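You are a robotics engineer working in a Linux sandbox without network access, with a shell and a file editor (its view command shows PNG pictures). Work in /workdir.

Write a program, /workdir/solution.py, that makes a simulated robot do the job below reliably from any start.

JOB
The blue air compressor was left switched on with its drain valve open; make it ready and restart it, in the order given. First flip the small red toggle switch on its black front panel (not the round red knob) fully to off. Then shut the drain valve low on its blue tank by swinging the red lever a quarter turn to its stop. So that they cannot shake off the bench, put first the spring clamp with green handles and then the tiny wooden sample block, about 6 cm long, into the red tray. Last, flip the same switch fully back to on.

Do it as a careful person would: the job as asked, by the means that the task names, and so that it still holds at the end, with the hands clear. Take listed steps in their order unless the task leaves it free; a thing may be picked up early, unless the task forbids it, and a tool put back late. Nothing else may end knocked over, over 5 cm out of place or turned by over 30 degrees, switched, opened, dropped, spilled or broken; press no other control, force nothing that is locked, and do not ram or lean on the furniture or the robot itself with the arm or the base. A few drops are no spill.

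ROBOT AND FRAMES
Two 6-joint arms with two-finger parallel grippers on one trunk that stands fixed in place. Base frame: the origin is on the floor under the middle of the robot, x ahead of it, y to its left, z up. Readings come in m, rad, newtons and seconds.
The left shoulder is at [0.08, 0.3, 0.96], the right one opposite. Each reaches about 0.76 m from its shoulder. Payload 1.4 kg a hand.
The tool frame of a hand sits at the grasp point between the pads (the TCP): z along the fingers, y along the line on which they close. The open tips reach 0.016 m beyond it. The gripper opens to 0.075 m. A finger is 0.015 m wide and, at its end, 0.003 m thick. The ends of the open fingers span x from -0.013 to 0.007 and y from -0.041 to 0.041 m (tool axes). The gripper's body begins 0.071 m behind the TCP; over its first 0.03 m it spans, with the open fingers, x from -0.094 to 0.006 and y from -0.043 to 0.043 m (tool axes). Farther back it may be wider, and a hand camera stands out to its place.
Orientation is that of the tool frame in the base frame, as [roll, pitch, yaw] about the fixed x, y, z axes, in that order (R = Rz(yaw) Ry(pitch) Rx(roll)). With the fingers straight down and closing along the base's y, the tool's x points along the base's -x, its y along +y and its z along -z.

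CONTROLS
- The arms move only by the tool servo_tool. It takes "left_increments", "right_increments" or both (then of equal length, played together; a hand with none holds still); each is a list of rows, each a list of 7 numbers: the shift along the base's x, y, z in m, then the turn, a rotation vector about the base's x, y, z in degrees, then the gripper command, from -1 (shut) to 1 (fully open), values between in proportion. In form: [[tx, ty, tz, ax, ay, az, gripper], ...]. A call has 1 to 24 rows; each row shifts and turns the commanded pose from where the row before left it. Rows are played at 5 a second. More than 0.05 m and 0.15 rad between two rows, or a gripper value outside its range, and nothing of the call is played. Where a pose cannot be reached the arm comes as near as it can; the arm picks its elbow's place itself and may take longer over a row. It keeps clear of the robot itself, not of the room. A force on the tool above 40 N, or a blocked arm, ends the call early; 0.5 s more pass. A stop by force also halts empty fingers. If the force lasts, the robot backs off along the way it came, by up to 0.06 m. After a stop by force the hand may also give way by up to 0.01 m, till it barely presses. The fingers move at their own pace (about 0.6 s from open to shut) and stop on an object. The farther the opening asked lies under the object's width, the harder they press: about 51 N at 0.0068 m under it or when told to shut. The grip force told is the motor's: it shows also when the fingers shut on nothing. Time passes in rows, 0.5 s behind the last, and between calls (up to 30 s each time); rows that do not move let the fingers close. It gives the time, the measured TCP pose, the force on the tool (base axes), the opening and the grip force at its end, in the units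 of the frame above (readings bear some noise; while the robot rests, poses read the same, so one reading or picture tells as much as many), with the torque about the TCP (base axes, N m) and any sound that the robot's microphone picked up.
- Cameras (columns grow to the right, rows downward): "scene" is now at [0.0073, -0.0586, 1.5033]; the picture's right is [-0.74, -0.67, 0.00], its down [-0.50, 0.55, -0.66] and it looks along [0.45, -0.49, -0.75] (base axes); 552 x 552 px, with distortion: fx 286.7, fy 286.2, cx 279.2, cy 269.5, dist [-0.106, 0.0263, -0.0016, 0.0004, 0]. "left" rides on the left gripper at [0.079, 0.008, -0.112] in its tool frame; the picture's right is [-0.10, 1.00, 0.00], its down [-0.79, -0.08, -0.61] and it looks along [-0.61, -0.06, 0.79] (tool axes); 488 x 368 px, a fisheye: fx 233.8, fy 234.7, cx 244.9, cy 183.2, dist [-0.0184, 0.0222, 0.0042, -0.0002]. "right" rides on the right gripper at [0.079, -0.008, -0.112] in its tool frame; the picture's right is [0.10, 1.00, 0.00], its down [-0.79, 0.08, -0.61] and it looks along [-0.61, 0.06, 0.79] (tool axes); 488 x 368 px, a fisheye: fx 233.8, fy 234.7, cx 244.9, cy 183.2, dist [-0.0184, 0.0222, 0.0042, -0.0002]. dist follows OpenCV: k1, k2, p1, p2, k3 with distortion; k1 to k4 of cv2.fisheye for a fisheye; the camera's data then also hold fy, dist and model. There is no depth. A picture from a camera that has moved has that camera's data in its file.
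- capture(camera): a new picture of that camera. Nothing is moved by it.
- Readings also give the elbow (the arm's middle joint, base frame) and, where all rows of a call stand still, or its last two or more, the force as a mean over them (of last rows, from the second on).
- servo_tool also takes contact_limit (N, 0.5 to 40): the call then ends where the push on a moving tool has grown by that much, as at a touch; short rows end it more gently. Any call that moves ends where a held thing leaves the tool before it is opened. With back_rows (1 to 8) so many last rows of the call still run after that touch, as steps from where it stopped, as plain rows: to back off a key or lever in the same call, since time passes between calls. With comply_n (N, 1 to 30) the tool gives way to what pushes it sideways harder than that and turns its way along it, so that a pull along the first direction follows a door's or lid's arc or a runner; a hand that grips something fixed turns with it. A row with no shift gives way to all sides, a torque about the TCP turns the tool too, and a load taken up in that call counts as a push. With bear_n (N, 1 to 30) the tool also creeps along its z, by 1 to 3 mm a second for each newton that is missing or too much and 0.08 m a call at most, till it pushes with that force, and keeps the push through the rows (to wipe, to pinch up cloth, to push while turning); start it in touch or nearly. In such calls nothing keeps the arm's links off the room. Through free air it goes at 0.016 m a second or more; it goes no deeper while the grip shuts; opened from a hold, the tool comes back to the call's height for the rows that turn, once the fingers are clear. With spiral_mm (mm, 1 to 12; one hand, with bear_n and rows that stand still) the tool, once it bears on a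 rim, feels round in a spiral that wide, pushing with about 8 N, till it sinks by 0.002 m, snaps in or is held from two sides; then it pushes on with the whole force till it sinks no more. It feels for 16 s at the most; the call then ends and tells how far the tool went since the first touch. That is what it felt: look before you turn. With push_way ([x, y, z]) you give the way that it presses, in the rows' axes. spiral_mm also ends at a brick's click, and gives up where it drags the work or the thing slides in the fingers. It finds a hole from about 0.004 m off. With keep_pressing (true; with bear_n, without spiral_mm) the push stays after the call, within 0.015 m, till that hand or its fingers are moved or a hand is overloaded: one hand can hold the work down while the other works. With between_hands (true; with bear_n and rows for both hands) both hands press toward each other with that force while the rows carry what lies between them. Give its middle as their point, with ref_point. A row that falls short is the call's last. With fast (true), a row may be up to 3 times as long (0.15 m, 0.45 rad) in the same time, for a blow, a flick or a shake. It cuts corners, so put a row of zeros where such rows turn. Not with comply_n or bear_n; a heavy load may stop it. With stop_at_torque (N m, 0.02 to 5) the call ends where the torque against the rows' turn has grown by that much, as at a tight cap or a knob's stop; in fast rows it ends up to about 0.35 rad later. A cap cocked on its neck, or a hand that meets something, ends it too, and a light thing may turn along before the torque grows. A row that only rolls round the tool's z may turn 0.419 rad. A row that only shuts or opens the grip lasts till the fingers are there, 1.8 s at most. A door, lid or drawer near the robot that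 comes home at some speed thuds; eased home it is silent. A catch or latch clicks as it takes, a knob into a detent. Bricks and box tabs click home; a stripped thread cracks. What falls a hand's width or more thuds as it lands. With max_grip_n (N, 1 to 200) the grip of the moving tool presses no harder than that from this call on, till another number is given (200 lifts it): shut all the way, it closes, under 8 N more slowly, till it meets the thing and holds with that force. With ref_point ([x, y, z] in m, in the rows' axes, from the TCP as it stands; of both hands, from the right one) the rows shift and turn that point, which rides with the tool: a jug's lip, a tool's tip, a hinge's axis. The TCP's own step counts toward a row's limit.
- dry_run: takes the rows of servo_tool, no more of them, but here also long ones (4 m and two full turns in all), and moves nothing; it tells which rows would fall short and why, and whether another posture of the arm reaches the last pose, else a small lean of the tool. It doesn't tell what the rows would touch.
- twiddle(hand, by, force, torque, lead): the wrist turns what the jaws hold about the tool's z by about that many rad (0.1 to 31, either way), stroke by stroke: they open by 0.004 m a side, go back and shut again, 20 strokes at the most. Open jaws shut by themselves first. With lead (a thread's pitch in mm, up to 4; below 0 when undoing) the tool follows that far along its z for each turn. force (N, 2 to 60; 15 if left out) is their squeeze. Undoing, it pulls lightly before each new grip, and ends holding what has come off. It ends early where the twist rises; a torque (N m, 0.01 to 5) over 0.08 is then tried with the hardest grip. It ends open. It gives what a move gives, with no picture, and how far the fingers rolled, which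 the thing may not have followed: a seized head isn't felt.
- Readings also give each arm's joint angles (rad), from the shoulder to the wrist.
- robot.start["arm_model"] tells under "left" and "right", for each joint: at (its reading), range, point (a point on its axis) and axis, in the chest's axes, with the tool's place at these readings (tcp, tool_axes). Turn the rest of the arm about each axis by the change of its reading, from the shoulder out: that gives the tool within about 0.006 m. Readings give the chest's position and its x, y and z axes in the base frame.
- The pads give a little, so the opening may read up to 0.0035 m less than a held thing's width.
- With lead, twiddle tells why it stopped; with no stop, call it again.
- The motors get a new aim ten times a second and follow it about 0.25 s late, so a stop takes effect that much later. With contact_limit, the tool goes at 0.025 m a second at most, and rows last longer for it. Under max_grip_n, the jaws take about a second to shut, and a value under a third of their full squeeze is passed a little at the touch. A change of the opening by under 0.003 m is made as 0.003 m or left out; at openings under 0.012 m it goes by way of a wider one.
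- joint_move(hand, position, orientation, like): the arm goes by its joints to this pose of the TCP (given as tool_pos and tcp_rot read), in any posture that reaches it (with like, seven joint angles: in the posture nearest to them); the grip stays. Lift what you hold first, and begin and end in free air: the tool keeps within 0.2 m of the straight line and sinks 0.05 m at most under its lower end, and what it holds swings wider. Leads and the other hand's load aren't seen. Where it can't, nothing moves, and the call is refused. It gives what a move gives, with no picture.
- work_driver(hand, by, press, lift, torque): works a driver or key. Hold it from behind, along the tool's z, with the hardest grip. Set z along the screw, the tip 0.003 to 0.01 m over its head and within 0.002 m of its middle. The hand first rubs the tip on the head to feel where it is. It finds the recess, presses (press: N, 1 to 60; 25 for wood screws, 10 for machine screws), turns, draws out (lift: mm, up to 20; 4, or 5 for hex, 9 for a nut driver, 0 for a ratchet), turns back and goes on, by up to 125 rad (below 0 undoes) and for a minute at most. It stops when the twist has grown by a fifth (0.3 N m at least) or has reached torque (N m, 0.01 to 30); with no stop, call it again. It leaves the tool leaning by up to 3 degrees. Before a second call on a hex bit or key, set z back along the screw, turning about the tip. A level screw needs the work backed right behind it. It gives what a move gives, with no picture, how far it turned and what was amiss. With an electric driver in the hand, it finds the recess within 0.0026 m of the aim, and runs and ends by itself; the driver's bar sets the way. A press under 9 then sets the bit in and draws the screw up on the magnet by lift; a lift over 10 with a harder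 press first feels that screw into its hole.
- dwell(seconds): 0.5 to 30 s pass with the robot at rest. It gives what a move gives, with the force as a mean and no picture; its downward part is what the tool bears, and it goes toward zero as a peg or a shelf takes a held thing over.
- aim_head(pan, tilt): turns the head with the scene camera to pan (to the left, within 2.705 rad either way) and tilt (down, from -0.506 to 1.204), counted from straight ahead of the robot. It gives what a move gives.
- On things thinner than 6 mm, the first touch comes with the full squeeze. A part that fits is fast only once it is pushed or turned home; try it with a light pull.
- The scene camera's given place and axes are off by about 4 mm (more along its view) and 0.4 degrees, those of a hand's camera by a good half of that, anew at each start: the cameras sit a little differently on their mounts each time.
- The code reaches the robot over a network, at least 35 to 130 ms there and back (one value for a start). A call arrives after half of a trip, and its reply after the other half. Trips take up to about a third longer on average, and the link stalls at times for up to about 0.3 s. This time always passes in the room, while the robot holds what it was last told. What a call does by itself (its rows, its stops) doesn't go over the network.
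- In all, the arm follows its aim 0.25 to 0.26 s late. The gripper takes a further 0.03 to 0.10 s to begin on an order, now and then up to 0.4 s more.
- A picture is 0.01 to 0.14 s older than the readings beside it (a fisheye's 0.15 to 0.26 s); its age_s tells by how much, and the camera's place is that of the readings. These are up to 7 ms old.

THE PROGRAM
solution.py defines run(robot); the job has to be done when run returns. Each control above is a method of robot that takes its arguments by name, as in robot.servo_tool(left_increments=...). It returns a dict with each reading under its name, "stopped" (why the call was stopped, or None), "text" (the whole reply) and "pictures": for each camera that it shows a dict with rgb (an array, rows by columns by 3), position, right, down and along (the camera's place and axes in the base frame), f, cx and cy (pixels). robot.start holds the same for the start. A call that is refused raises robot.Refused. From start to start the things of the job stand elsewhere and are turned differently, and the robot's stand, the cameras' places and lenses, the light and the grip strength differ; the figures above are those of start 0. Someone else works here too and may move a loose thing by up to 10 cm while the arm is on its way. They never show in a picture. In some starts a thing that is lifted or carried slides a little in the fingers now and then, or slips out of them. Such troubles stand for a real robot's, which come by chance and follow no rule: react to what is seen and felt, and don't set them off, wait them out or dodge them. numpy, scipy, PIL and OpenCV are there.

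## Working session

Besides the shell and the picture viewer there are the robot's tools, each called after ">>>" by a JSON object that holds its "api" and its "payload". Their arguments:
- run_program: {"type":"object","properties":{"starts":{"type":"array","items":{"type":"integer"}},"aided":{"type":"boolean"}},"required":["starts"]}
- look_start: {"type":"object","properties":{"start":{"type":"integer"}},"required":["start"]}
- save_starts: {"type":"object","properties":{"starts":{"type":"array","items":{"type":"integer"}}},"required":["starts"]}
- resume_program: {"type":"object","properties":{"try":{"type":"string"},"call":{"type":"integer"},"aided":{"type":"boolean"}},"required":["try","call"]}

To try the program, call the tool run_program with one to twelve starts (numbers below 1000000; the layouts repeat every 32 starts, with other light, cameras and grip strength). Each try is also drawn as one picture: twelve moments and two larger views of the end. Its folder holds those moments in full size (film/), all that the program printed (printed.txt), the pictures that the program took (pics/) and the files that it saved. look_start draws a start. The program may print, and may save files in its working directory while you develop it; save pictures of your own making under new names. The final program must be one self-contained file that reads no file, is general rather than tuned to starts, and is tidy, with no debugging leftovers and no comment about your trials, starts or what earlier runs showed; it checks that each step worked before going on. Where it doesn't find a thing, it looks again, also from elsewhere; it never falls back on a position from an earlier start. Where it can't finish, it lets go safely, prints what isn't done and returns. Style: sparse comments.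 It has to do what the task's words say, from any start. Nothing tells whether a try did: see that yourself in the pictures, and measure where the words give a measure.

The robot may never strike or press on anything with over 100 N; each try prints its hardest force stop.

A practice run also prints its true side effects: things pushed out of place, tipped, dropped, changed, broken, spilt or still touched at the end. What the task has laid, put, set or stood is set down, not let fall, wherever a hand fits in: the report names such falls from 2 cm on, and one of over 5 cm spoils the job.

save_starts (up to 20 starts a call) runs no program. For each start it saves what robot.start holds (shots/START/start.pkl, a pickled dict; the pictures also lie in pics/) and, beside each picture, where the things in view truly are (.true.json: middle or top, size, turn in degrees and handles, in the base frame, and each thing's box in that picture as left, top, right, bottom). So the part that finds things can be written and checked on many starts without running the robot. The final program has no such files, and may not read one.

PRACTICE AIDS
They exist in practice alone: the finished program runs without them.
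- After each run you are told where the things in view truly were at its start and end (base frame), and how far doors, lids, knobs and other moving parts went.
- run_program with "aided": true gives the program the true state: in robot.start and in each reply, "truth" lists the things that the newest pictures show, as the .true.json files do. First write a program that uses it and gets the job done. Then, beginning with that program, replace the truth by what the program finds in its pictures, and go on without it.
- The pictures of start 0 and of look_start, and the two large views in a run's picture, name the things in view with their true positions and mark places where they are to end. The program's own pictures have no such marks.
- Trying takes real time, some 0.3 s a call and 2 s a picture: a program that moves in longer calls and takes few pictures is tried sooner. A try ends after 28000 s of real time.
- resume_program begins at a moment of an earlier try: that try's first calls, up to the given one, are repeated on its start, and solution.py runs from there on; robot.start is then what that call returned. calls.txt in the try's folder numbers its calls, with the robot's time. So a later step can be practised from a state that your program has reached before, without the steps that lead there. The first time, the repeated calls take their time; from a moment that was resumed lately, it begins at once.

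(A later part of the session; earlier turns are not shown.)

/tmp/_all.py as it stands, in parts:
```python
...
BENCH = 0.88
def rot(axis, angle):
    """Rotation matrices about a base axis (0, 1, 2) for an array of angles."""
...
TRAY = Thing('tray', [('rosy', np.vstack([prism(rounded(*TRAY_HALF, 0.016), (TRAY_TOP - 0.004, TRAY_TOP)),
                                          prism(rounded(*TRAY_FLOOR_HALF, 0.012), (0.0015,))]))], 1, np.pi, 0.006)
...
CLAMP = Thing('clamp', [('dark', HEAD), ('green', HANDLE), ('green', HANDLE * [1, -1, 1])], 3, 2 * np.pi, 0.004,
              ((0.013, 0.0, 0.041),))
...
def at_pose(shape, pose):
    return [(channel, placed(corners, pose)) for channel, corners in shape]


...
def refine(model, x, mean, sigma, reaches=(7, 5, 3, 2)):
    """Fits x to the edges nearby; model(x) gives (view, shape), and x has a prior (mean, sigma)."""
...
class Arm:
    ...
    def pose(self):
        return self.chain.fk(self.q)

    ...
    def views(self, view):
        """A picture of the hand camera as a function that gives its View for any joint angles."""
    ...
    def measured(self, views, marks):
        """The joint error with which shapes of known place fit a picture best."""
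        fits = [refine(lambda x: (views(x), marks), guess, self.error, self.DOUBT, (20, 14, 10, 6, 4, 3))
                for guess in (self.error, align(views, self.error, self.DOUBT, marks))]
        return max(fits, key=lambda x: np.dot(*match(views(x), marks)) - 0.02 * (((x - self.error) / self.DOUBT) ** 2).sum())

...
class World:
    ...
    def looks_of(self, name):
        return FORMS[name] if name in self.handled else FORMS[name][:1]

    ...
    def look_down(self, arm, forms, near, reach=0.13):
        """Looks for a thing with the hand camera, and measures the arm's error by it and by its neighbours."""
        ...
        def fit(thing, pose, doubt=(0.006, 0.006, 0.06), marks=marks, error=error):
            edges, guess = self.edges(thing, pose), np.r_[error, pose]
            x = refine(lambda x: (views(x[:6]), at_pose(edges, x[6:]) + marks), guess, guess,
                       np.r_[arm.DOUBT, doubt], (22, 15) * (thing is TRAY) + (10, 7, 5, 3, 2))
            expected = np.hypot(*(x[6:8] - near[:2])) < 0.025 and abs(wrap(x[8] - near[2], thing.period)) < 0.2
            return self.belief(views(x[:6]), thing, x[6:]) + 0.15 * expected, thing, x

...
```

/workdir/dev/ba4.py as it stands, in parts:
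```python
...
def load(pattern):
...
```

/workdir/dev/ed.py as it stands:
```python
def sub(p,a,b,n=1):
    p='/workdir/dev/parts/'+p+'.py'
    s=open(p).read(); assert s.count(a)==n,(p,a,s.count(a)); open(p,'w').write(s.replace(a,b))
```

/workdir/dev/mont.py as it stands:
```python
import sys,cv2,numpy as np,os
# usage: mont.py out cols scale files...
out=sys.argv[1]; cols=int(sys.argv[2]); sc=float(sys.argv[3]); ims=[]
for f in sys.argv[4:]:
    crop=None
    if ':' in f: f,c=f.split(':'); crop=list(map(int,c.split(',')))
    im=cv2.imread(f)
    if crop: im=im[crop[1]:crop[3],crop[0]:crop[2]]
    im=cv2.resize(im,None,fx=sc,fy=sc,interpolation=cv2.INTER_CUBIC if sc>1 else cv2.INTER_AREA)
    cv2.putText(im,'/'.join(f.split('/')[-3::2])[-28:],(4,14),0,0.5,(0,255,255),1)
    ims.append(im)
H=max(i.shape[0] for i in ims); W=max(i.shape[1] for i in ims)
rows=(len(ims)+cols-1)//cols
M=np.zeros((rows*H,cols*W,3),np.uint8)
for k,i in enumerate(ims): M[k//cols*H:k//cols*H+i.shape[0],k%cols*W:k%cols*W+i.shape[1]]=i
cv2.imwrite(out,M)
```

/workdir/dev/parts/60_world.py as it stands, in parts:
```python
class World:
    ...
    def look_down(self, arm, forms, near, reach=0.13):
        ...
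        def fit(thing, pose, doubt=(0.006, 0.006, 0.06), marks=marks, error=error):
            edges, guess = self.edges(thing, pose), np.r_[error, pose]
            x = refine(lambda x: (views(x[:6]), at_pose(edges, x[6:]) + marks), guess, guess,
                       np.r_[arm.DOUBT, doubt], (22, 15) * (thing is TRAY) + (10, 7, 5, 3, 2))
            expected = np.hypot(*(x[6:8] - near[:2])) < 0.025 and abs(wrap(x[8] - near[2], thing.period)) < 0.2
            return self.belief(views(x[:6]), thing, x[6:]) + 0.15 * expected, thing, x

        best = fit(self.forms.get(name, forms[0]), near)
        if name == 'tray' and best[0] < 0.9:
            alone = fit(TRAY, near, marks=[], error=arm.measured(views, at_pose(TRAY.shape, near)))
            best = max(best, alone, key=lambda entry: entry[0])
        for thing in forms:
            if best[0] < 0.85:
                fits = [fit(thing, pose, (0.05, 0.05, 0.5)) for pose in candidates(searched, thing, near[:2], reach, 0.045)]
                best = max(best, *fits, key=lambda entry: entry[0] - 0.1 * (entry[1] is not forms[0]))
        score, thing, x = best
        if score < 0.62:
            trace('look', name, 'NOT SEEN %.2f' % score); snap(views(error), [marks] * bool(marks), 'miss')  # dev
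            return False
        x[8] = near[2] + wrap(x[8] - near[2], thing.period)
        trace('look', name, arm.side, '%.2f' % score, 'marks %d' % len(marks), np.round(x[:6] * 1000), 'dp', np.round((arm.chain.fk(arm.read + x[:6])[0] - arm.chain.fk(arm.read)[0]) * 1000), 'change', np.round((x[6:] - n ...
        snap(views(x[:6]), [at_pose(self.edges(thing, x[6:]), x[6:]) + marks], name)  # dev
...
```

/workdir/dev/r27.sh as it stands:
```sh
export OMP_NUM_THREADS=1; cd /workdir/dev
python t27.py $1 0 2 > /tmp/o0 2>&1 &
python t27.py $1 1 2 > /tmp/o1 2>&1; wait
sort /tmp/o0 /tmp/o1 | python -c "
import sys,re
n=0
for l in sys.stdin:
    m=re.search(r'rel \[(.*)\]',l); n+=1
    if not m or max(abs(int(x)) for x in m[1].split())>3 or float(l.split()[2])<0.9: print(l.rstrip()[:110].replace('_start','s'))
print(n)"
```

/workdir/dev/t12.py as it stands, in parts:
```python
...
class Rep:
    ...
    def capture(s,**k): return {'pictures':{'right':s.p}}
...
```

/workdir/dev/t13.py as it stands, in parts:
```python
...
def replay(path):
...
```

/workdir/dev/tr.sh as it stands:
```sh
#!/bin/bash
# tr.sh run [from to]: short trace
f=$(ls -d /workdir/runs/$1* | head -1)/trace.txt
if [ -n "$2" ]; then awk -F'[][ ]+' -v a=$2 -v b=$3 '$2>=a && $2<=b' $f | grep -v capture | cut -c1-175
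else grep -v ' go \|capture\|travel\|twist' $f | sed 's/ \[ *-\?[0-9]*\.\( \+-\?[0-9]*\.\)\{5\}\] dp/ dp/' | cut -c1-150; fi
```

```bash
cd /workdir/dev && cat t27.py; time bash r27.sh 016; cp /tmp/o0 /tmp/old016_0; cp /tmp/o1 /tmp/old016_1
```

```text
from t13 import *
lib.VERB=0
Q=pickle.load(open('/tmp/trueq.pkl','rb'))
for f in sorted(sum((glob.glob('/workdir/runs/%s*/look_*.pkl'%r) for r in sys.argv[1].split(',')),[]))[int(sys.argv[2])::int(sys.argv[3])]:
    if '013_start7' in f and int(f[-7:-4])>220: continue
    w,a,s=replay(f); n=s['name']; w.edge=-0.42; t0=time.time()
    msg=[]; w.mind_timber=lambda v:0; lib.trace=lambda *x,**k: msg.append(x)
    ok=w.look_down(a,[TRAY] if n=='tray' else w.looks_of(n),s['near']); line=f[15:].replace('look_','').replace('.pkl','')+' '+n[:2]+' '
    d=np.hypot(*(s['true'][n]-s['near'])[:2])*1000
    if ok:
        line+='%s %s %s'%(msg[-1][3],msg[-1][4],msg[-1][-1])
        if f[14:] in Q:
            rel=(a.pose()[0]-np.r_[w.poses[n][:2],0])-(a.chain.fk(Q[f[14:]])[0]-np.r_[s['true'][n][:2],0]); line+=' rel %s'%np.round(rel*1000).astype(int)
    else: line+=str(msg[-1][2:])+' true is %.0f away'%d
    print(line,'%.0fs'%(time.time()-t0),flush=True)
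16s11/091 cl 1.05 marks 5 off 6 3 -1 1s
16s11/094 cl 0.66 marks 5 off 12 12 3 2s
16s11/106 tr ('NOT SEEN 0.61',) true is 3 away 1s
16s11/112 tr ('NOT SEEN 0.57',) true is 2 away 1s
16s11/118 tr ('NOT SEEN 0.57',) true is 2 away 1s
16s11/132 tr ('NOT SEEN 0.43',) true is 6 away 1s
16s11/138 tr 0.66 marks 0 off -18 -41 8 1s
16s11/141 tr ('NOT SEEN 0.53',) true is 45 away 1s
16s11/154 tr 1.11 marks 5 off -2 -0 -1 0s
16s11/165 cl ('NOT SEEN 0.15',) true is 22 away 1s
16s11/168 cl 0.68 marks 6 off 10 -4 3 2s
16s11/176 bl 1.13 marks 5 off 1 -5 0 1s
16s11/183 bl 1.14 marks 6 off -2 -2 0 0s
16s11/192 tr 1.08 marks 5 off 0 -1 -0 0s
16s11/194 cl ('NOT SEEN 0.15',) true is 13 away 2s
16s11/204 bl 1.15 marks 6 off 2 -2 0 0s
16s20/125 cl 1.08 marks 6 off -8 0 -0 1s
16s20/128 cl 1.01 marks 6 off -6 1 -0 0s
16s20/141 tr 1.15 marks 5 off -5 5 -0 0s
16s20/153 cl 1.00 marks 6 off -4 3 1 0s
16s20/160 bl 1.15 marks 6 off -4 -2 1 0s
16s20/166 bl 1.15 marks 6 off -5 -2 1 0s
16s20/174 tr 1.09 marks 5 off -4 1 0 0s
16s20/176 cl ('NOT SEEN 0.16',) true is 3 away 1s
16s20/185 bl 1.06 marks 6 off -4 0 0 0s
16s22/095 cl 1.05 marks 6 off 2 -5 0 0s
16s22/099 cl 1.12 marks 0 off 2 -4 0 0s
16s22/118 cl 1.03 marks 6 off 0 -2 0 1s
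16s22/122 cl 1.09 marks 6 off 1 -0 1 0s
16s22/125 cl 1.11 marks 6 off 1 0 0 0s
16s22/136 tr 1.10 marks 0 off 0 -1 -0 0s
16s22/147 cl 1.06 marks 6 off 2 2 -0 0s
16s22/154 bl 1.15 marks 6 off 1 -2 -1 0s
16s22/158 bl 0.70 marks 6 off 1 -1 -1 1s
16s22/167 tr 1.15 marks 5 off 4 -2 -0 0s
16s22/169 cl ('NOT SEEN 0.27',) true is 6 away 2s
16s22/183 bl 1.15 marks 6 off 4 -1 0 0s
16s24/144 cl 1.04 marks 5 off 1 2 1 1s
16s24/148 cl 0.89 marks 5 off 6 10 1 3s
16s24/153 cl 1.01 marks 6 off 2 11 -0 0s
16s24/156 cl 0.96 marks 6 off 3 9 -1 0s
16s24/172 cl 1.02 marks 6 off 2 12 -0 1s
16s24/176 cl 1.10 marks 0 off 2 10 1 1s
16s24/179 cl 1.10 marks 0 off 3 9 1 0s
16s24/192 cl 1.11 marks 0 off 0 9 0 1s
16s24/195 cl 1.11 marks 0 off 1 8 1 0s
16s24/208 cl 1.10 marks 5 off 3 9 1 1s
16s24/211 cl 1.08 marks 0 off 3 10 1 1s
16s24/223 tr 1.11 marks 0 off 3 12 1 0s
16s24/236 cl 1.12 marks 6 off 6 15 2 0s
16s24/243 bl 1.12 marks 6 off -1 4 0 0s
16s24/247 bl 1.08 marks 6 off -2 8 -0 0s
16s24/261 tr 1.11 marks 5 off 6 16 1 0s
16s24/263 cl 1.11 marks 6 off 7 20 2 0s
16s24/273 bl 1.15 marks 6 off 8 16 1 0s
16s26/092 cl 0.99 marks 6 off -4 1 0 0s
16s26/096 cl 0.88 marks 6 off -2 -1 0 0s
16s26/104 tr 1.15 marks 0 off 2 3 1 0s
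16s26/115 cl 0.73 marks 0 off 11 -10 1 2s
16s26/123 bl 1.08 marks 5 off 1 1 1 1s
16s26/126 bl 0.91 marks 5 off 3 1 2 1s
16s26/135 tr 1.12 marks 0 off 4 2 0 0s
16s26/137 cl 0.65 marks 6 off 11 -4 1 1s
16s26/147 bl 1.03 marks 6 off -4 0 -1 0s
16s29/108 cl 1.00 marks 5 off 2 6 0 1s
16s29/111 cl 1.06 marks 0 off 3 6 0 1s
16s29/134 cl 1.01 marks 0 off 0 9 0 1s
16s29/140 cl 1.04 marks 0 off 0 11 -0 0s
16s29/158 cl 1.02 marks 0 off 3 9 -0 1s
16s29/162 cl 1.02 marks 0 off 6 9 -0 1s
16s29/181 cl 1.00 marks 6 off -1 1 0 0s
16s29/185 cl 1.08 marks 5 off -1 4 1 1s
16s29/189 cl 1.09 marks 5 off 1 6 1 1s
16s29/200 tr 1.09 marks 0 off 2 1 0 0s
16s29/213 cl 1.09 marks 0 off 3 -3 -0 0s
16s29/222 bl 0.96 marks 6 off -0 0 0 0s
16s29/225 bl ('NOT SEEN 0.40',) true is 0 away 1s
16s29/228 bl 1.09 marks 6 off -0 -0 0 1s
16s29/231 bl ('NOT SEEN 0.54',) true is 0 away 1s
16s29/239 tr 1.05 marks 5 off 4 6 1 0s
16s29/241 cl 1.02 marks 6 off 7 4 2 0s
16s29/255 bl 1.15 marks 5 off 6 2 1 1s
16s5/097 cl 1.00 marks 5 off -7 1 -0 1s
16s5/101 cl 1.07 marks 0 off -7 -2 0 1s
16s5/110 tr 1.15 marks 5 off -4 1 0 0s
16s5/123 cl 1.07 marks 6 off 1 2 2 0s
16s5/130 bl 1.13 marks 6 off -3 1 0 0s
16s5/134 bl 0.97 marks 6 off -5 2 0 1s
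16s5/137 bl 1.12 marks 6 off -4 2 0 1s
16s5/140 bl 1.08 marks 6 off -4 2 0 1s
16s5/161 bl 1.14 marks 6 off -5 4 -1 0s
16s5/164 bl 1.10 marks 6 off -5 -2 0 0s
16s5/167 bl 1.12 marks 6 off -5 -4 0 0s
16s5/176 tr 1.09 marks 5 off -4 4 -0 0s
16s5/178 cl ('NOT SEEN 0.18',) true is 5 away 1s
16s5/190 bl 1.12 marks 6 off -3 2 0 0s
16s6/083 cl 1.06 marks 6 off 7 -4 -1 0s
16s6/088 cl 0.90 marks 6 off 3 -1 -1 0s
16s6/097 tr 1.14 marks 0 off 8 -4 -0 0s
16s6/111 cl 0.94 marks 6 off 8 2 -1 0s
16s6/118 bl 1.13 marks 6 off 7 -3 -0 0s
16s6/121 bl 1.12 marks 6 off 8 -4 0 0s
16s6/132 tr 1.08 marks 5 off 7 -4 -0 0s
16s6/134 cl ('NOT SEEN 0.36',) true is 8 away 2s
16s6/143 bl 1.12 marks 6 off 6 -4 1 0s
105
real	0m37.929s
user	0m58.277s
sys	0m2.038s
```

```bash
cd /workdir/dev && cat > t41.py <<'E'
"""basin test: t41.py runs kind part nparts"""
from t13 import *
lib.VERB=0
kind=sys.argv[2]; rows=[]
def rel(w,a,n):
    p,R=a.pose(); x=w.poses[n]; return rot(2,-x[2])@(p-[*x[:2],0])
for f in sorted(sum((glob.glob('/workdir/runs/%s*/look_*.pkl'%r) for r in sys.argv[1].split(',')),[]))[int(sys.argv[3])::int(sys.argv[4])]:
    s=pickle.load(open(f,'rb')); n=s['name']
    if n!=kind or (s['load'] and n!='tray'): continue
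    rng=np.random.default_rng(int(f[-7:-4])); res=[]
    for k in range(4):
        w,a,s=replay(f); w.edge=-0.42; msg=[]; w.mind_timber=lambda v:0; lib.trace=lambda *x,**k: msg.append(x); near=s['near'].copy()
        if k:
            a.error=a.error+rng.normal(size=6)*a.DOUBT*0.4; near+=rng.normal(size=3)*[.005,.005,.03]
        ok=w.look_down(a,[TRAY] if n=='tray' else w.looks_of(n),near)
        res.append((float(msg[-1][3]),rel(w,a,n)) if ok else (0,None))
    best=max(res,key=lambda r:r[0])
    dist=np.linalg.norm(a.views(a.camera)(a.q).p-[*near[:2],BENCH])
    if best[0]: print(f[15:].replace('look_','').replace('.pkl','').replace('_start','s'),'d %.2f'%dist,' '.join('%.2f/%.0f'%(r[0],np.linalg.norm(r[1]-best[1])*1000) if r[0] else '0/-1' for r in res),flush=True)
E
cat > r41.sh <<'E'
export OMP_NUM_THREADS=1; cd /workdir/dev
python t41.py $1 $2 0 2 > /tmp/o0 2>&1 &
python t41.py $1 $2 1 2 > /tmp/o1 2>&1; wait
sort /tmp/o0 /tmp/o1 | python -c "
import sys
n=miss=bad=0
for l in sys.stdin:
    try: r=[tuple(map(float,x.split('/'))) for x in l.split()[3:]]
    except: print(l); continue
    n+=len(r); miss+=sum(s==0 for s,e in r); bad+=sum(e>5 for s,e in r)
    if any(e>5 or s==0 for s,e in r): print(l.rstrip())
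print(n,'miss',miss,'bad',bad)"
E
time bash r41.sh 015,016 clamp
```

```text
15s1/138 d 0.24 1.08/3 1.09/0 1.01/6 1.08/3
15s12/117 d 0.26 1.06/0 1.05/2 1.06/3 1.04/8
15s30/146 d 0.25 0.98/12 0.96/11 1.04/0 0.98/12
15s7/112 d 0.27 0.92/0 0.92/5 0.90/11 0.91/1
16s11/094 d 0.14 0.66/0 0/-1 0/-1 0/-1
16s22/099 d 0.20 1.12/0 1.10/3 1.07/6 1.11/1
16s24/172 d 0.26 1.02/4 0.98/7 1.04/0 1.01/5
16s26/096 d 0.14 0.88/14 0.95/0 0.95/0 0.95/1
16s26/115 d 0.25 0.73/1 0.71/4 0/-1 0.76/0
16s29/162 d 0.19 1.02/0 1.02/1 1.00/6 1.02/2
16s5/101 d 0.18 1.07/0 0.89/9 1.07/2 1.07/1
16s5/123 d 0.26 1.07/6 1.07/7 1.07/7 1.08/0
344 miss 4 bad 14
real	1m52.524s
user	3m15.119s
sys	0m6.287s
```

```bash
cd /workdir/dev && ./tr.sh 016_start29 | awk '/carry clamp/{p=1} p' | grep -v panel | cut -c1-130 | head -50; ./tr.sh 016_start5 | awk '/carry block/{p=1} p' | grep -v panel | cut -c1-130 | head -30
```

```text
[104 146.5] carry clamp left cost 7.52 pick 1.48 lay 6.04 (best 4.80) lean 40 width 0.041  
[108 166.7] look clamp left 1.00 marks 5 dp [1. 7. 7.] change [ 0.  3. -0.] off 2 6 0
[111 170.8] look clamp left 1.06 marks 0 dp [1. 7. 8.] change [1. 0. 0.] off 3 6 0
[122 182.8] BLOCKED
[124 185.3] gripped clamp 0.0423 [ 2.  1. 10.] [ 4.2 -1.   0.8]
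[125 187.0]    ! servo_tool {'stopped in row 4 (left hand)': 'the held thing left the tool; the commanded pose is now the measured
[125 187.0] STOPPED stopped in row 4 (left hand): the held thing left the tool; the commanded pose is now the measured one
[125 187.0] lifted clamp 0.0
[131 197.8] spot tray [1. 0. 0. 0.] off 1 0 0
[131 197.8] spot block [0.98 0.97 0.   0.  ] off -2 4 -1
[131 197.8] spot clamp [0.88 0.86 0.   0.  ] off 2 8 0
[131 197.8] carry clamp left cost 7.57 pick 0.45 lay inf (best 4.49) lean 0 width 0.041  RELAY
[134 215.9] look clamp left 1.01 marks 0 dp [1. 7. 1.] change [-2.  2. -0.] off 0 9 0
[140 222.1] look clamp left 1.04 marks 0 dp [ 2.  9. -0.] change [ 0.  1. -1.] off 0 11 -0
[149 232.5] gripped clamp 0.0423 [ 0. -1.  1.] [-1.9  0.3 -0.7]
[150 234.3]    ! servo_tool {'stopped in row 6 (left hand)': 'the held thing left the tool; the commanded pose is now the measured
[150 234.3] STOPPED stopped in row 6 (left hand): the held thing left the tool; the commanded pose is now the measured one
[150 234.3] lifted clamp 0.0
[155 242.2] spot tray [1. 0. 0. 0.] off 1 -0 0
[155 242.2] spot block [0.96 0.96 0.   0.  ] off -1 4 -1
[155 242.2] spot clamp [0.87 0.87 0.   0.  ] off 3 7 0
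[155 242.2] carry clamp left cost 7.64 pick 0.54 lay inf (best 4.36) lean 0 width 0.041  RELAY
[158 260.0] look clamp left 1.02 marks 0 dp [3. 6. 1.] change [-1.  2. -0.] off 3 9 -0
[162 264.1] look clamp left 1.02 marks 0 dp [6. 6. 0.] change [ 3.  0. -0.] off 6 9 -0
[169 272.6] gripped clamp 0.0429 [-0.  0.  2.] [ 0.7  0.3 -0.6]
[170 274.4] lifted clamp 0.0429
[176 289.0] down 0.0426 [ 2.  1. 10.] [-5.3  0.8  6. ]
[181 293.8] look clamp left 1.00 marks 6 dp [-0.  2.  2.] change [-0. -0. -0.] off -1 1 0
[181 293.8] carry clamp left cost 5.60 pick 0.51 lay 5.09 (best 4.40) lean -32 width 0.041  
[185 306.0] look clamp left 1.08 marks 5 dp [0. 0. 3.] change [0. 3. 1.] off -1 4 1
[189 311.2] look clamp left 1.09 marks 5 dp [1. 1. 1.] change [2. 2. 0.] off 1 6 1
[195 318.4] gripped clamp 0.0411 [-0.  0. -2.] [-3.5  1.4 -0.5]
[196 320.4] lifted clamp 0.0411
[196 320.4] berth [-0.023  0.03   0.   ] 5.68
[200 330.4] look tray left 1.09 marks 0 dp [ 1.  0. -4.] change [ 1.  1. -0.] off 2 1 0
[200 330.4] berth [-0.022 -0.     0.262] 5.61
[208 343.8] down 0.0411 [ 1. -1. -3.] [-11.3   4.4  -1.3]
[213 349.2] look clamp left 1.09 marks 0 dp [ 0. -0. -1.] change [ 1. -1. -0.] off 3 -3 -0
[218 358.1] spot tray [1. 1. 0. 0.] off 0 0 0
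[218 358.1] spot clamp [0.8 0.  0.  0. ] off 5 2 4
[218 358.1] spot block [0.96 0.96 0.   0.  ] off -1 4 -1
[218 358.1] carry block left cost 2.68 pick 0.51 lay 2.17 (best 1.96) lean -32 width 0.029  
[222 376.7] look block left 0.96 marks 6 dp [ 0.  3. -1.] change [ 1. -4.  1.] off -0 0 0
[225 379.6] look block NOT SEEN 0.40
[228 384.1] look block left 1.09 marks 6 dp [-0.  2. -2.] change [-0. -0.  0.] off -0 -0 0
[231 388.1] look block NOT SEEN 0.54
[235 393.6] gripped block 0.0291 [ 1. -0. -1.] [-1.7 -0.7  0.7]
[236 395.5] lifted block 0.0291
[236 395.5] berth [0.03  0.06  0.524] 2.57
[239 399.3] look tray left 1.05 marks 5 dp [ 1.  3. -4.] change [4. 6. 1.] off 4 6 1
[127 191.8] carry block left cost 5.38 pick 1.05 lay 4.58 (best 2.02) lean -40 width 0.029  RELAY
[130 207.2] look block left 1.13 marks 6 dp [-5.  4.  0.] change [ 0.  0. -1.] off -3 1 0
[134 211.3] look block left 0.97 marks 6 dp [-3.  3. -4.] change [94. 29.  5.] off -5 2 0
[137 216.2] look block left 1.12 marks 6 dp [-5.  1. -3.] change [ 1.  0. -0.] off -4 2 0
[140 219.2] look block left 1.08 marks 6 dp [-3.  6. -4.] change [-0.  0. -0.] off -4 2 0
[150 230.2] gripped block 0.0294 [2. 1. 5.] [ 6.2 -1.  -0.2]
[151 232.2] lifted block 0.0294
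[156 240.5] down 0.0294 [ 1. -0.  0.] [-3.8  2.1  2.2]
[161 246.4] look block left 1.14 marks 6 dp [-9.  4. -5.] change [-2. -2. -0.] off -5 4 -1
[161 246.4] carry block left cost 2.98 pick 0.94 lay 2.03 (best 2.03) lean -32 width 0.059  
[164 253.5] look block left 1.10 marks 6 dp [-9.  2. -0.] change [ 0. -6.  1.] off -5 -2 0
[167 257.4] look block left 1.12 marks 6 dp [-9.  3.  0.] change [ 0. -2.  0.] off -5 -4 0
[172 263.3] gripped block 0.0592 [-1.  0. -1.] [-0.7 -0.3  1.7]
[173 265.2] lifted block 0.0592
[173 265.2] berth [0.037 0.053 3.142] 2.05
[176 269.3] look tray left 1.09 marks 5 dp [-6.  6. -6.] change [0. 4. 0.] off -4 4 -0
[178 270.6] look clamp NOT SEEN 0.15
[178 270.6] berth [0.037 0.046 3.142] 1.58
[185 280.6] down 0.0592 [ 2. -2. -2.] [ 8.3 -4.4  5.6]
[190 285.9] look block left 1.12 marks 6 dp [-5.  4. -7.] change [-3.  1.  0.] off -3 2 0
[190 285.9] stroke switch left from -24: cost 1.02 ypr [  0.  -2. -90.] sw 0 lead 22 turn 17 open 0.037 gaps [  2.  62. 113.]
[203 302.9] pinched 0.0066 force [-9.6  1.5 -0.8]
[208 307.6]    ! servo_tool {'heard': 'click'} None
[210 309.8] pressed [  1. -27. -20. -93.   3. -16.] [-2.3  0.4 -1.8]
```

```bash
cd /workdir/dev && cat build.py && python - <<'E'
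import pickle,numpy as np
np.set_printoptions(precision=3,suppress=True,linewidth=170)
for r,ns in (('016_start24',(183,184,199,200,219,220)),('016_start29',(124,125,149,150,169,170)),('015_start26',(132,133,148,149))):
    L=pickle.load(open(f'/workdir/runs/{r}/log.pkl','rb'))
    for n in ns:
        name,kw,rep=L[n-1]; side='left' if 'left_increments' in kw else 'right'
        print(r,n,name,len(kw.get(side+'_increments',[])),rep['t'],rep[side+'_tool_pos'],rep[side+'_width'],rep[side+'_gripper_force'],rep.get('heard'),(rep.get('stopped') or '')[:30])
E
sed -n 180,186p ../runs/016_start24/calls.txt | cut -c1-200
```

```text
import sys,glob,re
src=''.join(open(f).read() for f in sorted(glob.glob('/workdir/dev/parts/*.py')))
if sys.argv[1:]==['final']:
    src=''.join(l for l in src.splitlines(True) if not l.rstrip().endswith('# dev'))
else:
    src+=open('/workdir/dev/harness.py').read()
    for f in sys.argv[1:]: src+='\n\n'+open(f).read()
    src+='\n\nrun = spied(run)\n'
open('/workdir/solution.py','w').write(src); compile(src,'solution.py','exec'); print(len(src.splitlines()),'lines')
016_start24 183 servo_tool 1 284.5 [0.4013, 0.0129, 0.897] 0.0416 49.8 None 
016_start24 184 servo_tool 6 286.4 [0.4056, 0.0157, 0.9814] 0.0 39.1 None stopped in row 6 (right hand):
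016_start24 199 servo_tool 1 319.4 [0.4023, 0.0127, 0.8968] 0.0414 49.6 None 
016_start24 200 servo_tool 6 321.1 [0.4048, 0.0139, 0.9646] 0.0 38.1 None stopped in row 6 (right hand):
016_start24 219 servo_tool 1 360.4 [0.4007, 0.0171, 0.8933] 0.0411 50.3 None 
016_start24 220 servo_tool 6 362.3 [0.4057, 0.0158, 0.9746] 0.0411 50.3 None 
016_start29 124 servo_tool 1 185.3 [0.5723, 0.2989, 0.9074] 0.0423 50.0 None 
016_start29 125 servo_tool 6 187.0 [0.5725, 0.299, 0.9407] 0.0 34.9 None stopped in row 4 (left hand): 
016_start29 149 servo_tool 1 232.5 [0.5484, 0.3025, 0.901] 0.0423 49.8 None 
016_start29 150 servo_tool 6 234.3 [0.552, 0.3034, 0.9671] 0.0 34.1 None stopped in row 6 (left hand): 
016_start29 169 servo_tool 1 272.6 [0.5491, 0.3039, 0.9064] 0.0429 49.9 None 
016_start29 170 servo_tool 6 274.4 [0.5484, 0.3041, 1.002] 0.0429 50.2 None 
015_start26 132 servo_tool 1 199.1 [0.4723, 0.2796, 0.9099] 0.0428 59.4 None 
015_start26 133 servo_tool 7 201.3 [0.4743, 0.2792, 0.9873] 0.0 44.6 None stopped in row 6 (left hand): 
015_start26 148 servo_tool 1 230.8 [0.4752, 0.275, 0.913] 0.0425 60.1 None 
015_start26 149 servo_tool 7 232.8 [0.4739, 0.275, 1.0135] 0.0425 59.9 None 
180 280.7 s servo_tool
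181 281.9 s servo_tool
182 282.9 s servo_tool
183 284.5 s servo_tool
184 286.4 s servo_tool
185 287.2 s joint_move
186 292.4 s servo_tool
```

```bash
cd /workdir/dev && cat > /tmp/exp.py <<'E'
def run(robot):
    for k in range(9):
        r = robot.servo_tool(right_increments=[[0, 0, 0.011, 0, 0, 0, -1], [0, 0, 0, 0, 0, 0, -1]])
        c = robot.capture(camera='right')
        t = [x for x in c.get('truth', []) if x['name'] == 'spring clamp']
        print(k, r['t'], r['right_tool_pos'], r['right_width'], r['right_gripper_force'], r['stopped'], r.get('heard'), t and t[0]['centre'])
E
python build.py /tmp/exp.py
```

```text
1605 lines
```

>>> {"api": "resume_program", "payload": {"try": "016_start24", "call": 183, "aided": true}}

```text
start 24: the program ran to its end; ended at 294 s after 18 calls; force stops 0; side effects: none; picture: runs/017_start24/film.png
truly, at the start (base frame, m): compressor switch middle [0.731, -0.07, 1.064], turned to 24.0 degrees (shut -24.0, open 24.0); tank drain valve middle [0.737, -0.04, 0.951], turned to 90.0 degrees (shut 0.0, open 90.0); spring clamp middle [0.447, 0.057, 0.89], turned 43.0 degrees; reject tray middle [0.558, -0.195, 0.91], turned 90.0 degrees; oak sample middle [0.418, -0.096, 0.889], turned 26.0 degrees; vise screw middle [0.251, 0.518, 0.888], turned to 3547.5 degrees (shut 0.0, open 7200.0); newel block middle [0.53, 0.25, 0.924], turned -10.0 degrees; brad nailer middle [0.537, -0.445, 0.906], turned 90.0 degrees; vise jaw middle [0.32, 0.55, 0.955], slid to 0.0493 (shut 0.0, open 0.1); nailer magazine middle [0.56, -0.351, 0.904], slid to 0.0 (shut 0.0, open 0.11); pulls drawer middle [0.564, -0.273, 0.761], slid to 0.0 (shut 0.0, open 0.328); hinges drawer middle [0.564, 0.343, 0.761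], slid to 0.0 (shut 0.0, open 0.328); spring clamp handle middle [0.48, 0.034, 0.89], turned to -0.0 degrees (shut 0.0, open 38.0)
truly, at the end (base frame, m): compressor switch middle [0.731, -0.07, 1.052], turned to -24.0 degrees (shut -24.0, open 24.0); tank drain valve middle [0.738, -0.06, 0.931], turned to -0.0 degrees (shut 0.0, open 90.0); spring clamp middle [0.424, 0.048, 0.89], turned -94.0 degrees; reject tray middle [0.558, -0.195, 0.91], turned 90.0 degrees; oak sample middle [0.418, -0.096, 0.889], turned 26.0 degrees; spring clamp handle middle [0.384, 0.042, 0.89], turned to -0.0 degrees (shut 0.0, open 38.0); vise jaw middle [0.32, 0.55, 0.955], slid to 0.0493 (shut 0.0, open 0.1); newel block middle [0.53, 0.25, 0.924], turned -10.0 degrees; vise screw middle [0.251, 0.518, 0.888], turned to 3547.5 degrees (shut 0.0, open 7200.0); air regulator knob middle [0.735, 0.02, 1.058], turned to 45.0 degrees (shut -90.0, open 90.0); safety valve ring middle [0.725, 0.12, 1.058], slid to -0.0 (shut 0.0, open 0.008); pulls drawer middle [0.564, -0.273, 0.761], slid to 0.0 (shut 0.0, open 0.328); nailer magazine middle [0.56, -0.351, 0.904], slid to 0.0 (shut 0.0, open 0.11); hinges drawer middle [0.564, 0.343, 0.761], slid to 0.0 (shut 0.0, open 0.328); air compressor middle [0.827, 0.02, 1.057], turned -90.0 degrees
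truly, parts that move: compressor switch turns from -24 (shut) to 24 (open) degrees: 24 at the start, -24 to 24 on the way, -24 at the end; tank drain valve turns from 0 (shut) to 90 (open) degrees: 90 at the start, -0 to 90 on the way, -0 at the end; vise screw turns from 0 (shut) to 7200 (open) degrees: 3547.5 at the start, 3547.5 to 3547.5 on the way, 3547.5 at the end; vise jaw slides from 0 (shut) to 100 (open) mm: 49.3 at the start, 49.3 to 49.3 on the way, 49.3 at the end; nailer magazine slides from 0 (shut) to 110 (open) mm: 0 at the start, 0 to 0 on the way, 0 at the end; pulls drawer slides from 0 (shut) to 328 (open) mm: 0 at the start, 0 to 0 on the way, 0 at the end; hinges drawer slides from 0 (shut) to 328 (open) mm: 0 at the start, 0 to 0 on the way, 0 at the end; spring clamp handle turns from 0 (shut) to 38 (open) degrees: -0 at the start, -0 to -0 on the way, -0 at the end
0 285.5 [0.3992, 0.0108, 0.9008] 0.0416 50.4 None None [0.417, 0.051, 0.893]
1 286.6 [0.3985, 0.0097, 0.9081] 0.0416 50.0 None None [0.416, 0.05, 0.9]
2 287.7 [0.3992, 0.0102, 0.918] 0.0416 50.1 None None [0.417, 0.051, 0.91]
3 289.0 [0.3997, 0.0111, 0.9315] 0.033 0.0 stopped in row 2 (right hand): the held thing left the tool; the commanded pose is now the measured one None [0.424, 0.048, 0.89]
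4 290.1 [0.3998, 0.0107, 0.943] 0.0 26.2 None None [0.424, 0.048, 0.89]
5 291.2 [0.4008, 0.0119, 0.9569] 0.0 25.7 None None [0.424, 0.048, 0.89]
6 292.3 [0.3992, 0.0107, 0.9612] 0.0 25.2 None None [0.424, 0.048, 0.89]
7 293.2 [0.3995, 0.0106, 0.9614] 0.0 25.6 None None [0.424, 0.048, 0.89]
8 294.1 [0.3989, 0.01, 0.9625] 0.0 25.5 None None [0.424, 0.048, 0.89]
```

```bash
cd /workdir/dev && python - <<'E'
from ed import sub
sub('60_world','''        def fit(thing, pose, doubt=(0.006, 0.006, 0.06), marks=marks, error=error):
            edges, guess = self.edges(thing, pose), np.r_[error, pose]
            x = refine(lambda x: (views(x[:6]), at_pose(edges, x[6:]) + marks), guess, guess,
                       np.r_[arm.DOUBT, doubt], (22, 15) * (thing is TRAY) + (10, 7, 5, 3, 2))
''','''        def fit(thing, pose, doubt=(0.006, 0.006, 0.06), marks=marks, error=error, wide=(22, 15) * (name == 'tray')):
            edges, guess = self.edges(thing, pose), np.r_[error, pose]
            x = refine(lambda x: (views(x[:6]), at_pose(edges, x[6:]) + marks), guess, guess,
                       np.r_[arm.DOUBT, doubt], wide + (10, 7, 5, 3, 2))
''')
sub('60_world','''            best = max(best, alone, key=lambda entry: entry[0])
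''','''            best = max(best, alone, key=lambda entry: entry[0])
        if name == 'clamp' and best[0] < 1:
            best = max(best, fit(CLAMP, near, wide=(45, 30, 22, 15)), key=lambda entry: entry[0])
''')
E
time bash r41.sh 015,016 clamp; grep '11/094\|26/096\|26/115\|11/168\|25/129\|30/092' /tmp/o0 /tmp/o1
```

```text
15s1/138 d 0.24 1.08/3 1.09/0 1.01/6 1.08/3
15s12/117 d 0.26 1.06/0 1.05/2 1.06/3 1.04/8
15s30/146 d 0.25 0.98/12 0.96/11 1.04/0 0.98/12
15s7/112 d 0.27 0.92/0 0.92/5 0.91/6 0.91/1
15s9/097 d 0.18 1.08/0 1.07/0 1.08/0 0.95/7
16s22/099 d 0.20 1.12/0 1.10/3 1.07/6 1.11/1
16s24/172 d 0.26 1.02/4 0.98/7 1.04/0 1.01/5
16s26/115 d 0.25 0.73/1 0.71/4 0.67/15 0.76/0
16s5/123 d 0.26 1.07/6 1.07/7 1.07/7 1.08/0
344 miss 0 bad 13
/tmp/o0:16s11/168 d 0.26 0.69/2 0.71/0 0.68/2 0.68/3
/tmp/o0:16s26/096 d 0.14 0.94/0 0.94/1 0.93/1 0.93/1
/tmp/o0:16s26/115 d 0.25 0.73/1 0.71/4 0.67/15 0.76/0
/tmp/o1:15s25/129 d 0.17 0.73/0 0.73/0 0.73/0 0.73/0
/tmp/o1:15s26/115 d 0.24 1.10/0 1.10/0 1.10/0 1.10/0
/tmp/o1:15s30/092 d 0.17 0.68/0 0.68/0 0.68/0 0.68/0
/tmp/o1:16s11/094 d 0.13 0.93/0 0.93/0 0.93/0 0.93/1
real	1m32.315s
user	2m43.568s
sys	0m5.179s
```

```bash
cd /workdir/dev && python mont.py /tmp/a.png 3 1.05 ../runs/015_start25/fit_129_clamp.jpg ../runs/015_start30/fit_092_clamp.jpg ../runs/016_start26/fit_115_clamp.jpg ../runs/015_start7/fit_112_clamp.jpg ../runs/016_start29/fit_225_miss.jpg ../runs/016_start22/fit_158_block.jpg ../runs/016_start20/fit_176_miss.jpg ../runs/016_start22/fit_169_miss.jpg ../runs/016_start5/fit_178_miss.jpg
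```

```text
(no output)
```

View /tmp/a.png

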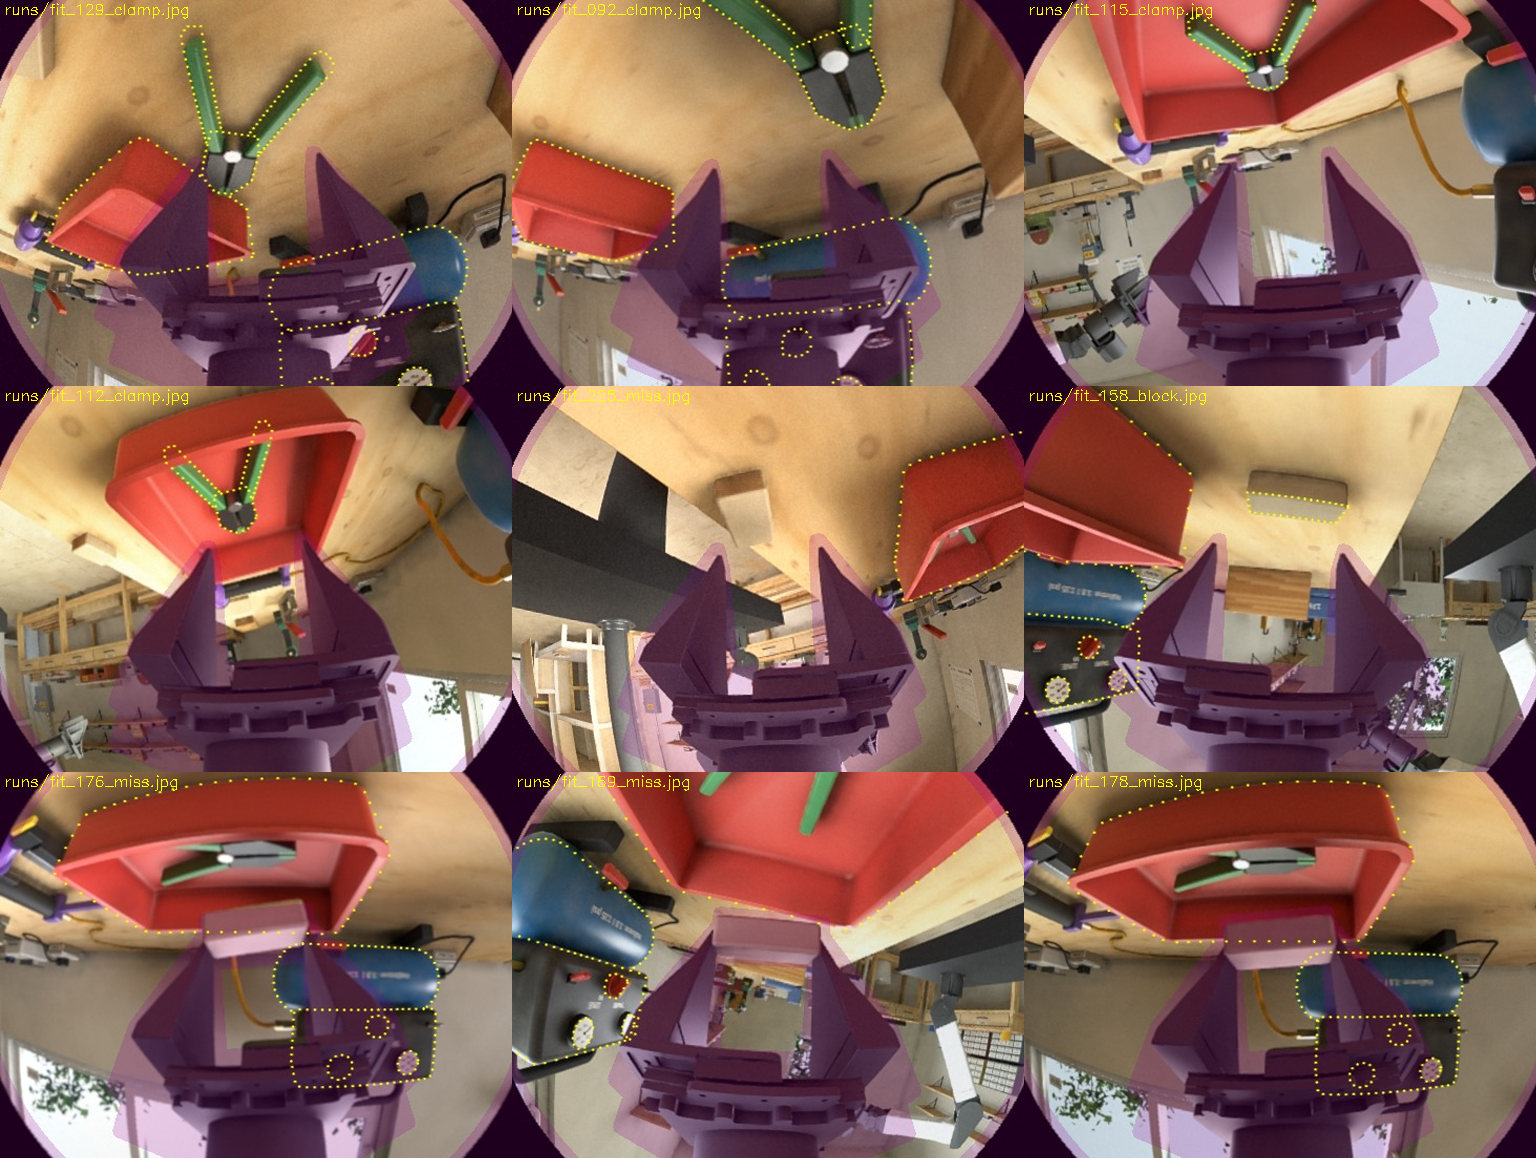

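```bash
cd /workdir/dev && python - <<'E'
from ed import sub
sub('60_world','''        def fit(thing, pose, doubt=(0.006, 0.006, 0.06), marks=marks, error=error, wide=(22, 15) * (name == 'tray')):
            edges, guess = self.edges(thing, pose), np.r_[error, pose]
            x = refine(lambda x: (views(x[:6]), at_pose(edges, x[6:]) + marks), guess, guess,
                       np.r_[arm.DOUBT, doubt], wide + (10, 7, 5, 3, 2))
''','''        def fit(thing, pose, doubt=(0.006, 0.006, 0.06), reach=22 if name == 'tray' else 10, marks=marks, error=error):
            edges, guess = self.edges(thing, pose), np.r_[error, pose]
            x = refine(lambda x: (views(x[:6]), at_pose(edges, x[6:]) + marks), guess, guess,
                       np.r_[arm.DOUBT, doubt], [r for r in (45, 30, 22, 15, 10, 7, 5, 3, 2) if r <= reach])
''')
sub('60_world','''        if name == 'tray' and best[0] < 0.9:
            alone = fit(TRAY, near, marks=[], error=arm.measured(views, at_pose(TRAY.shape, near)))
            best = max(best, alone, key=lambda entry: entry[0])
        if name == 'clamp' and best[0] < 1:
            best = max(best, fit(CLAMP, near, wide=(45, 30, 22, 15)), key=lambda entry: entry[0])
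''','''        if name != 'block' and best[0] < 0.92:
            alone = arm.measured(views, at_pose(self.edges(forms[0], near), near))
            best = max(best, fit(forms[0], near, reach=45), fit(forms[0], near, marks=[], error=alone), key=lambda entry: entry[0])
''')
E
time bash r41.sh 015,016 clamp; grep '11/094\|26/096\|26/115\|11/168\|25/129\|30/092' /tmp/o0 /tmp/o1;  bash r41.sh 015,016 tray
```

```text
15s1/138 d 0.24 1.08/3 1.09/0 1.01/6 1.08/3
15s12/117 d 0.26 1.06/0 1.05/2 1.06/3 1.04/8
15s25/129 d 0.18 0.79/19 0.78/20 0.83/0 0.83/4
15s30/146 d 0.25 0.98/12 0.96/11 1.04/0 0.98/12
15s9/119 d 0.24 1.06/7 1.06/7 1.06/7 1.11/0
16s11/168 d 0.28 0.69/27 0.73/26 0.70/26 0.77/0
16s20/153 d 0.27 1.00/17 1.05/17 1.06/0 1.04/17
16s22/099 d 0.20 1.12/0 1.10/3 1.07/6 1.11/1
16s24/172 d 0.26 1.02/4 0.98/7 1.04/0 1.01/5
16s26/115 d 0.25 0.73/1 0.71/4 0.67/15 0.76/0
16s29/162 d 0.19 1.02/0 1.02/1 1.00/6 1.02/2
16s5/123 d 0.26 1.07/6 1.07/7 1.07/7 1.08/0
344 miss 0 bad 23
/tmp/o0:16s11/168 d 0.28 0.69/27 0.73/26 0.70/26 0.77/0
/tmp/o0:16s26/096 d 0.14 0.94/0 0.94/1 0.93/1 0.93/1
/tmp/o0:16s26/115 d 0.25 0.73/1 0.71/4 0.67/15 0.76/0
/tmp/o1:15s25/129 d 0.18 0.79/19 0.78/20 0.83/0 0.83/4
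/tmp/o1:15s26/115 d 0.24 1.10/0 1.10/0 1.10/0 1.10/0
/tmp/o1:15s30/092 d 0.17 0.68/0 0.68/0 0.68/0 0.68/0
/tmp/o1:16s11/094 d 0.13 0.93/0 0.93/2 0.93/2 0.93/1
16s11/112 d 0.22 0/-1 0.67/0 0/-1 0/-1
16s11/118 d 0.23 0/-1 0/-1 0.65/1 0.69/0
16s11/138 d 0.29 0.66/28 0.67/25 1.01/0 1.00/9
16s11/141 d 0.27 0/-1 0.84/0 0/-1 0.72/6
16s26/104 d 0.22 1.15/0 1.15/3 1.15/8 1.15/3
148 miss 7 bad 5
real	1m37.981s
user	2m55.451s
sys	0m5.413s
```

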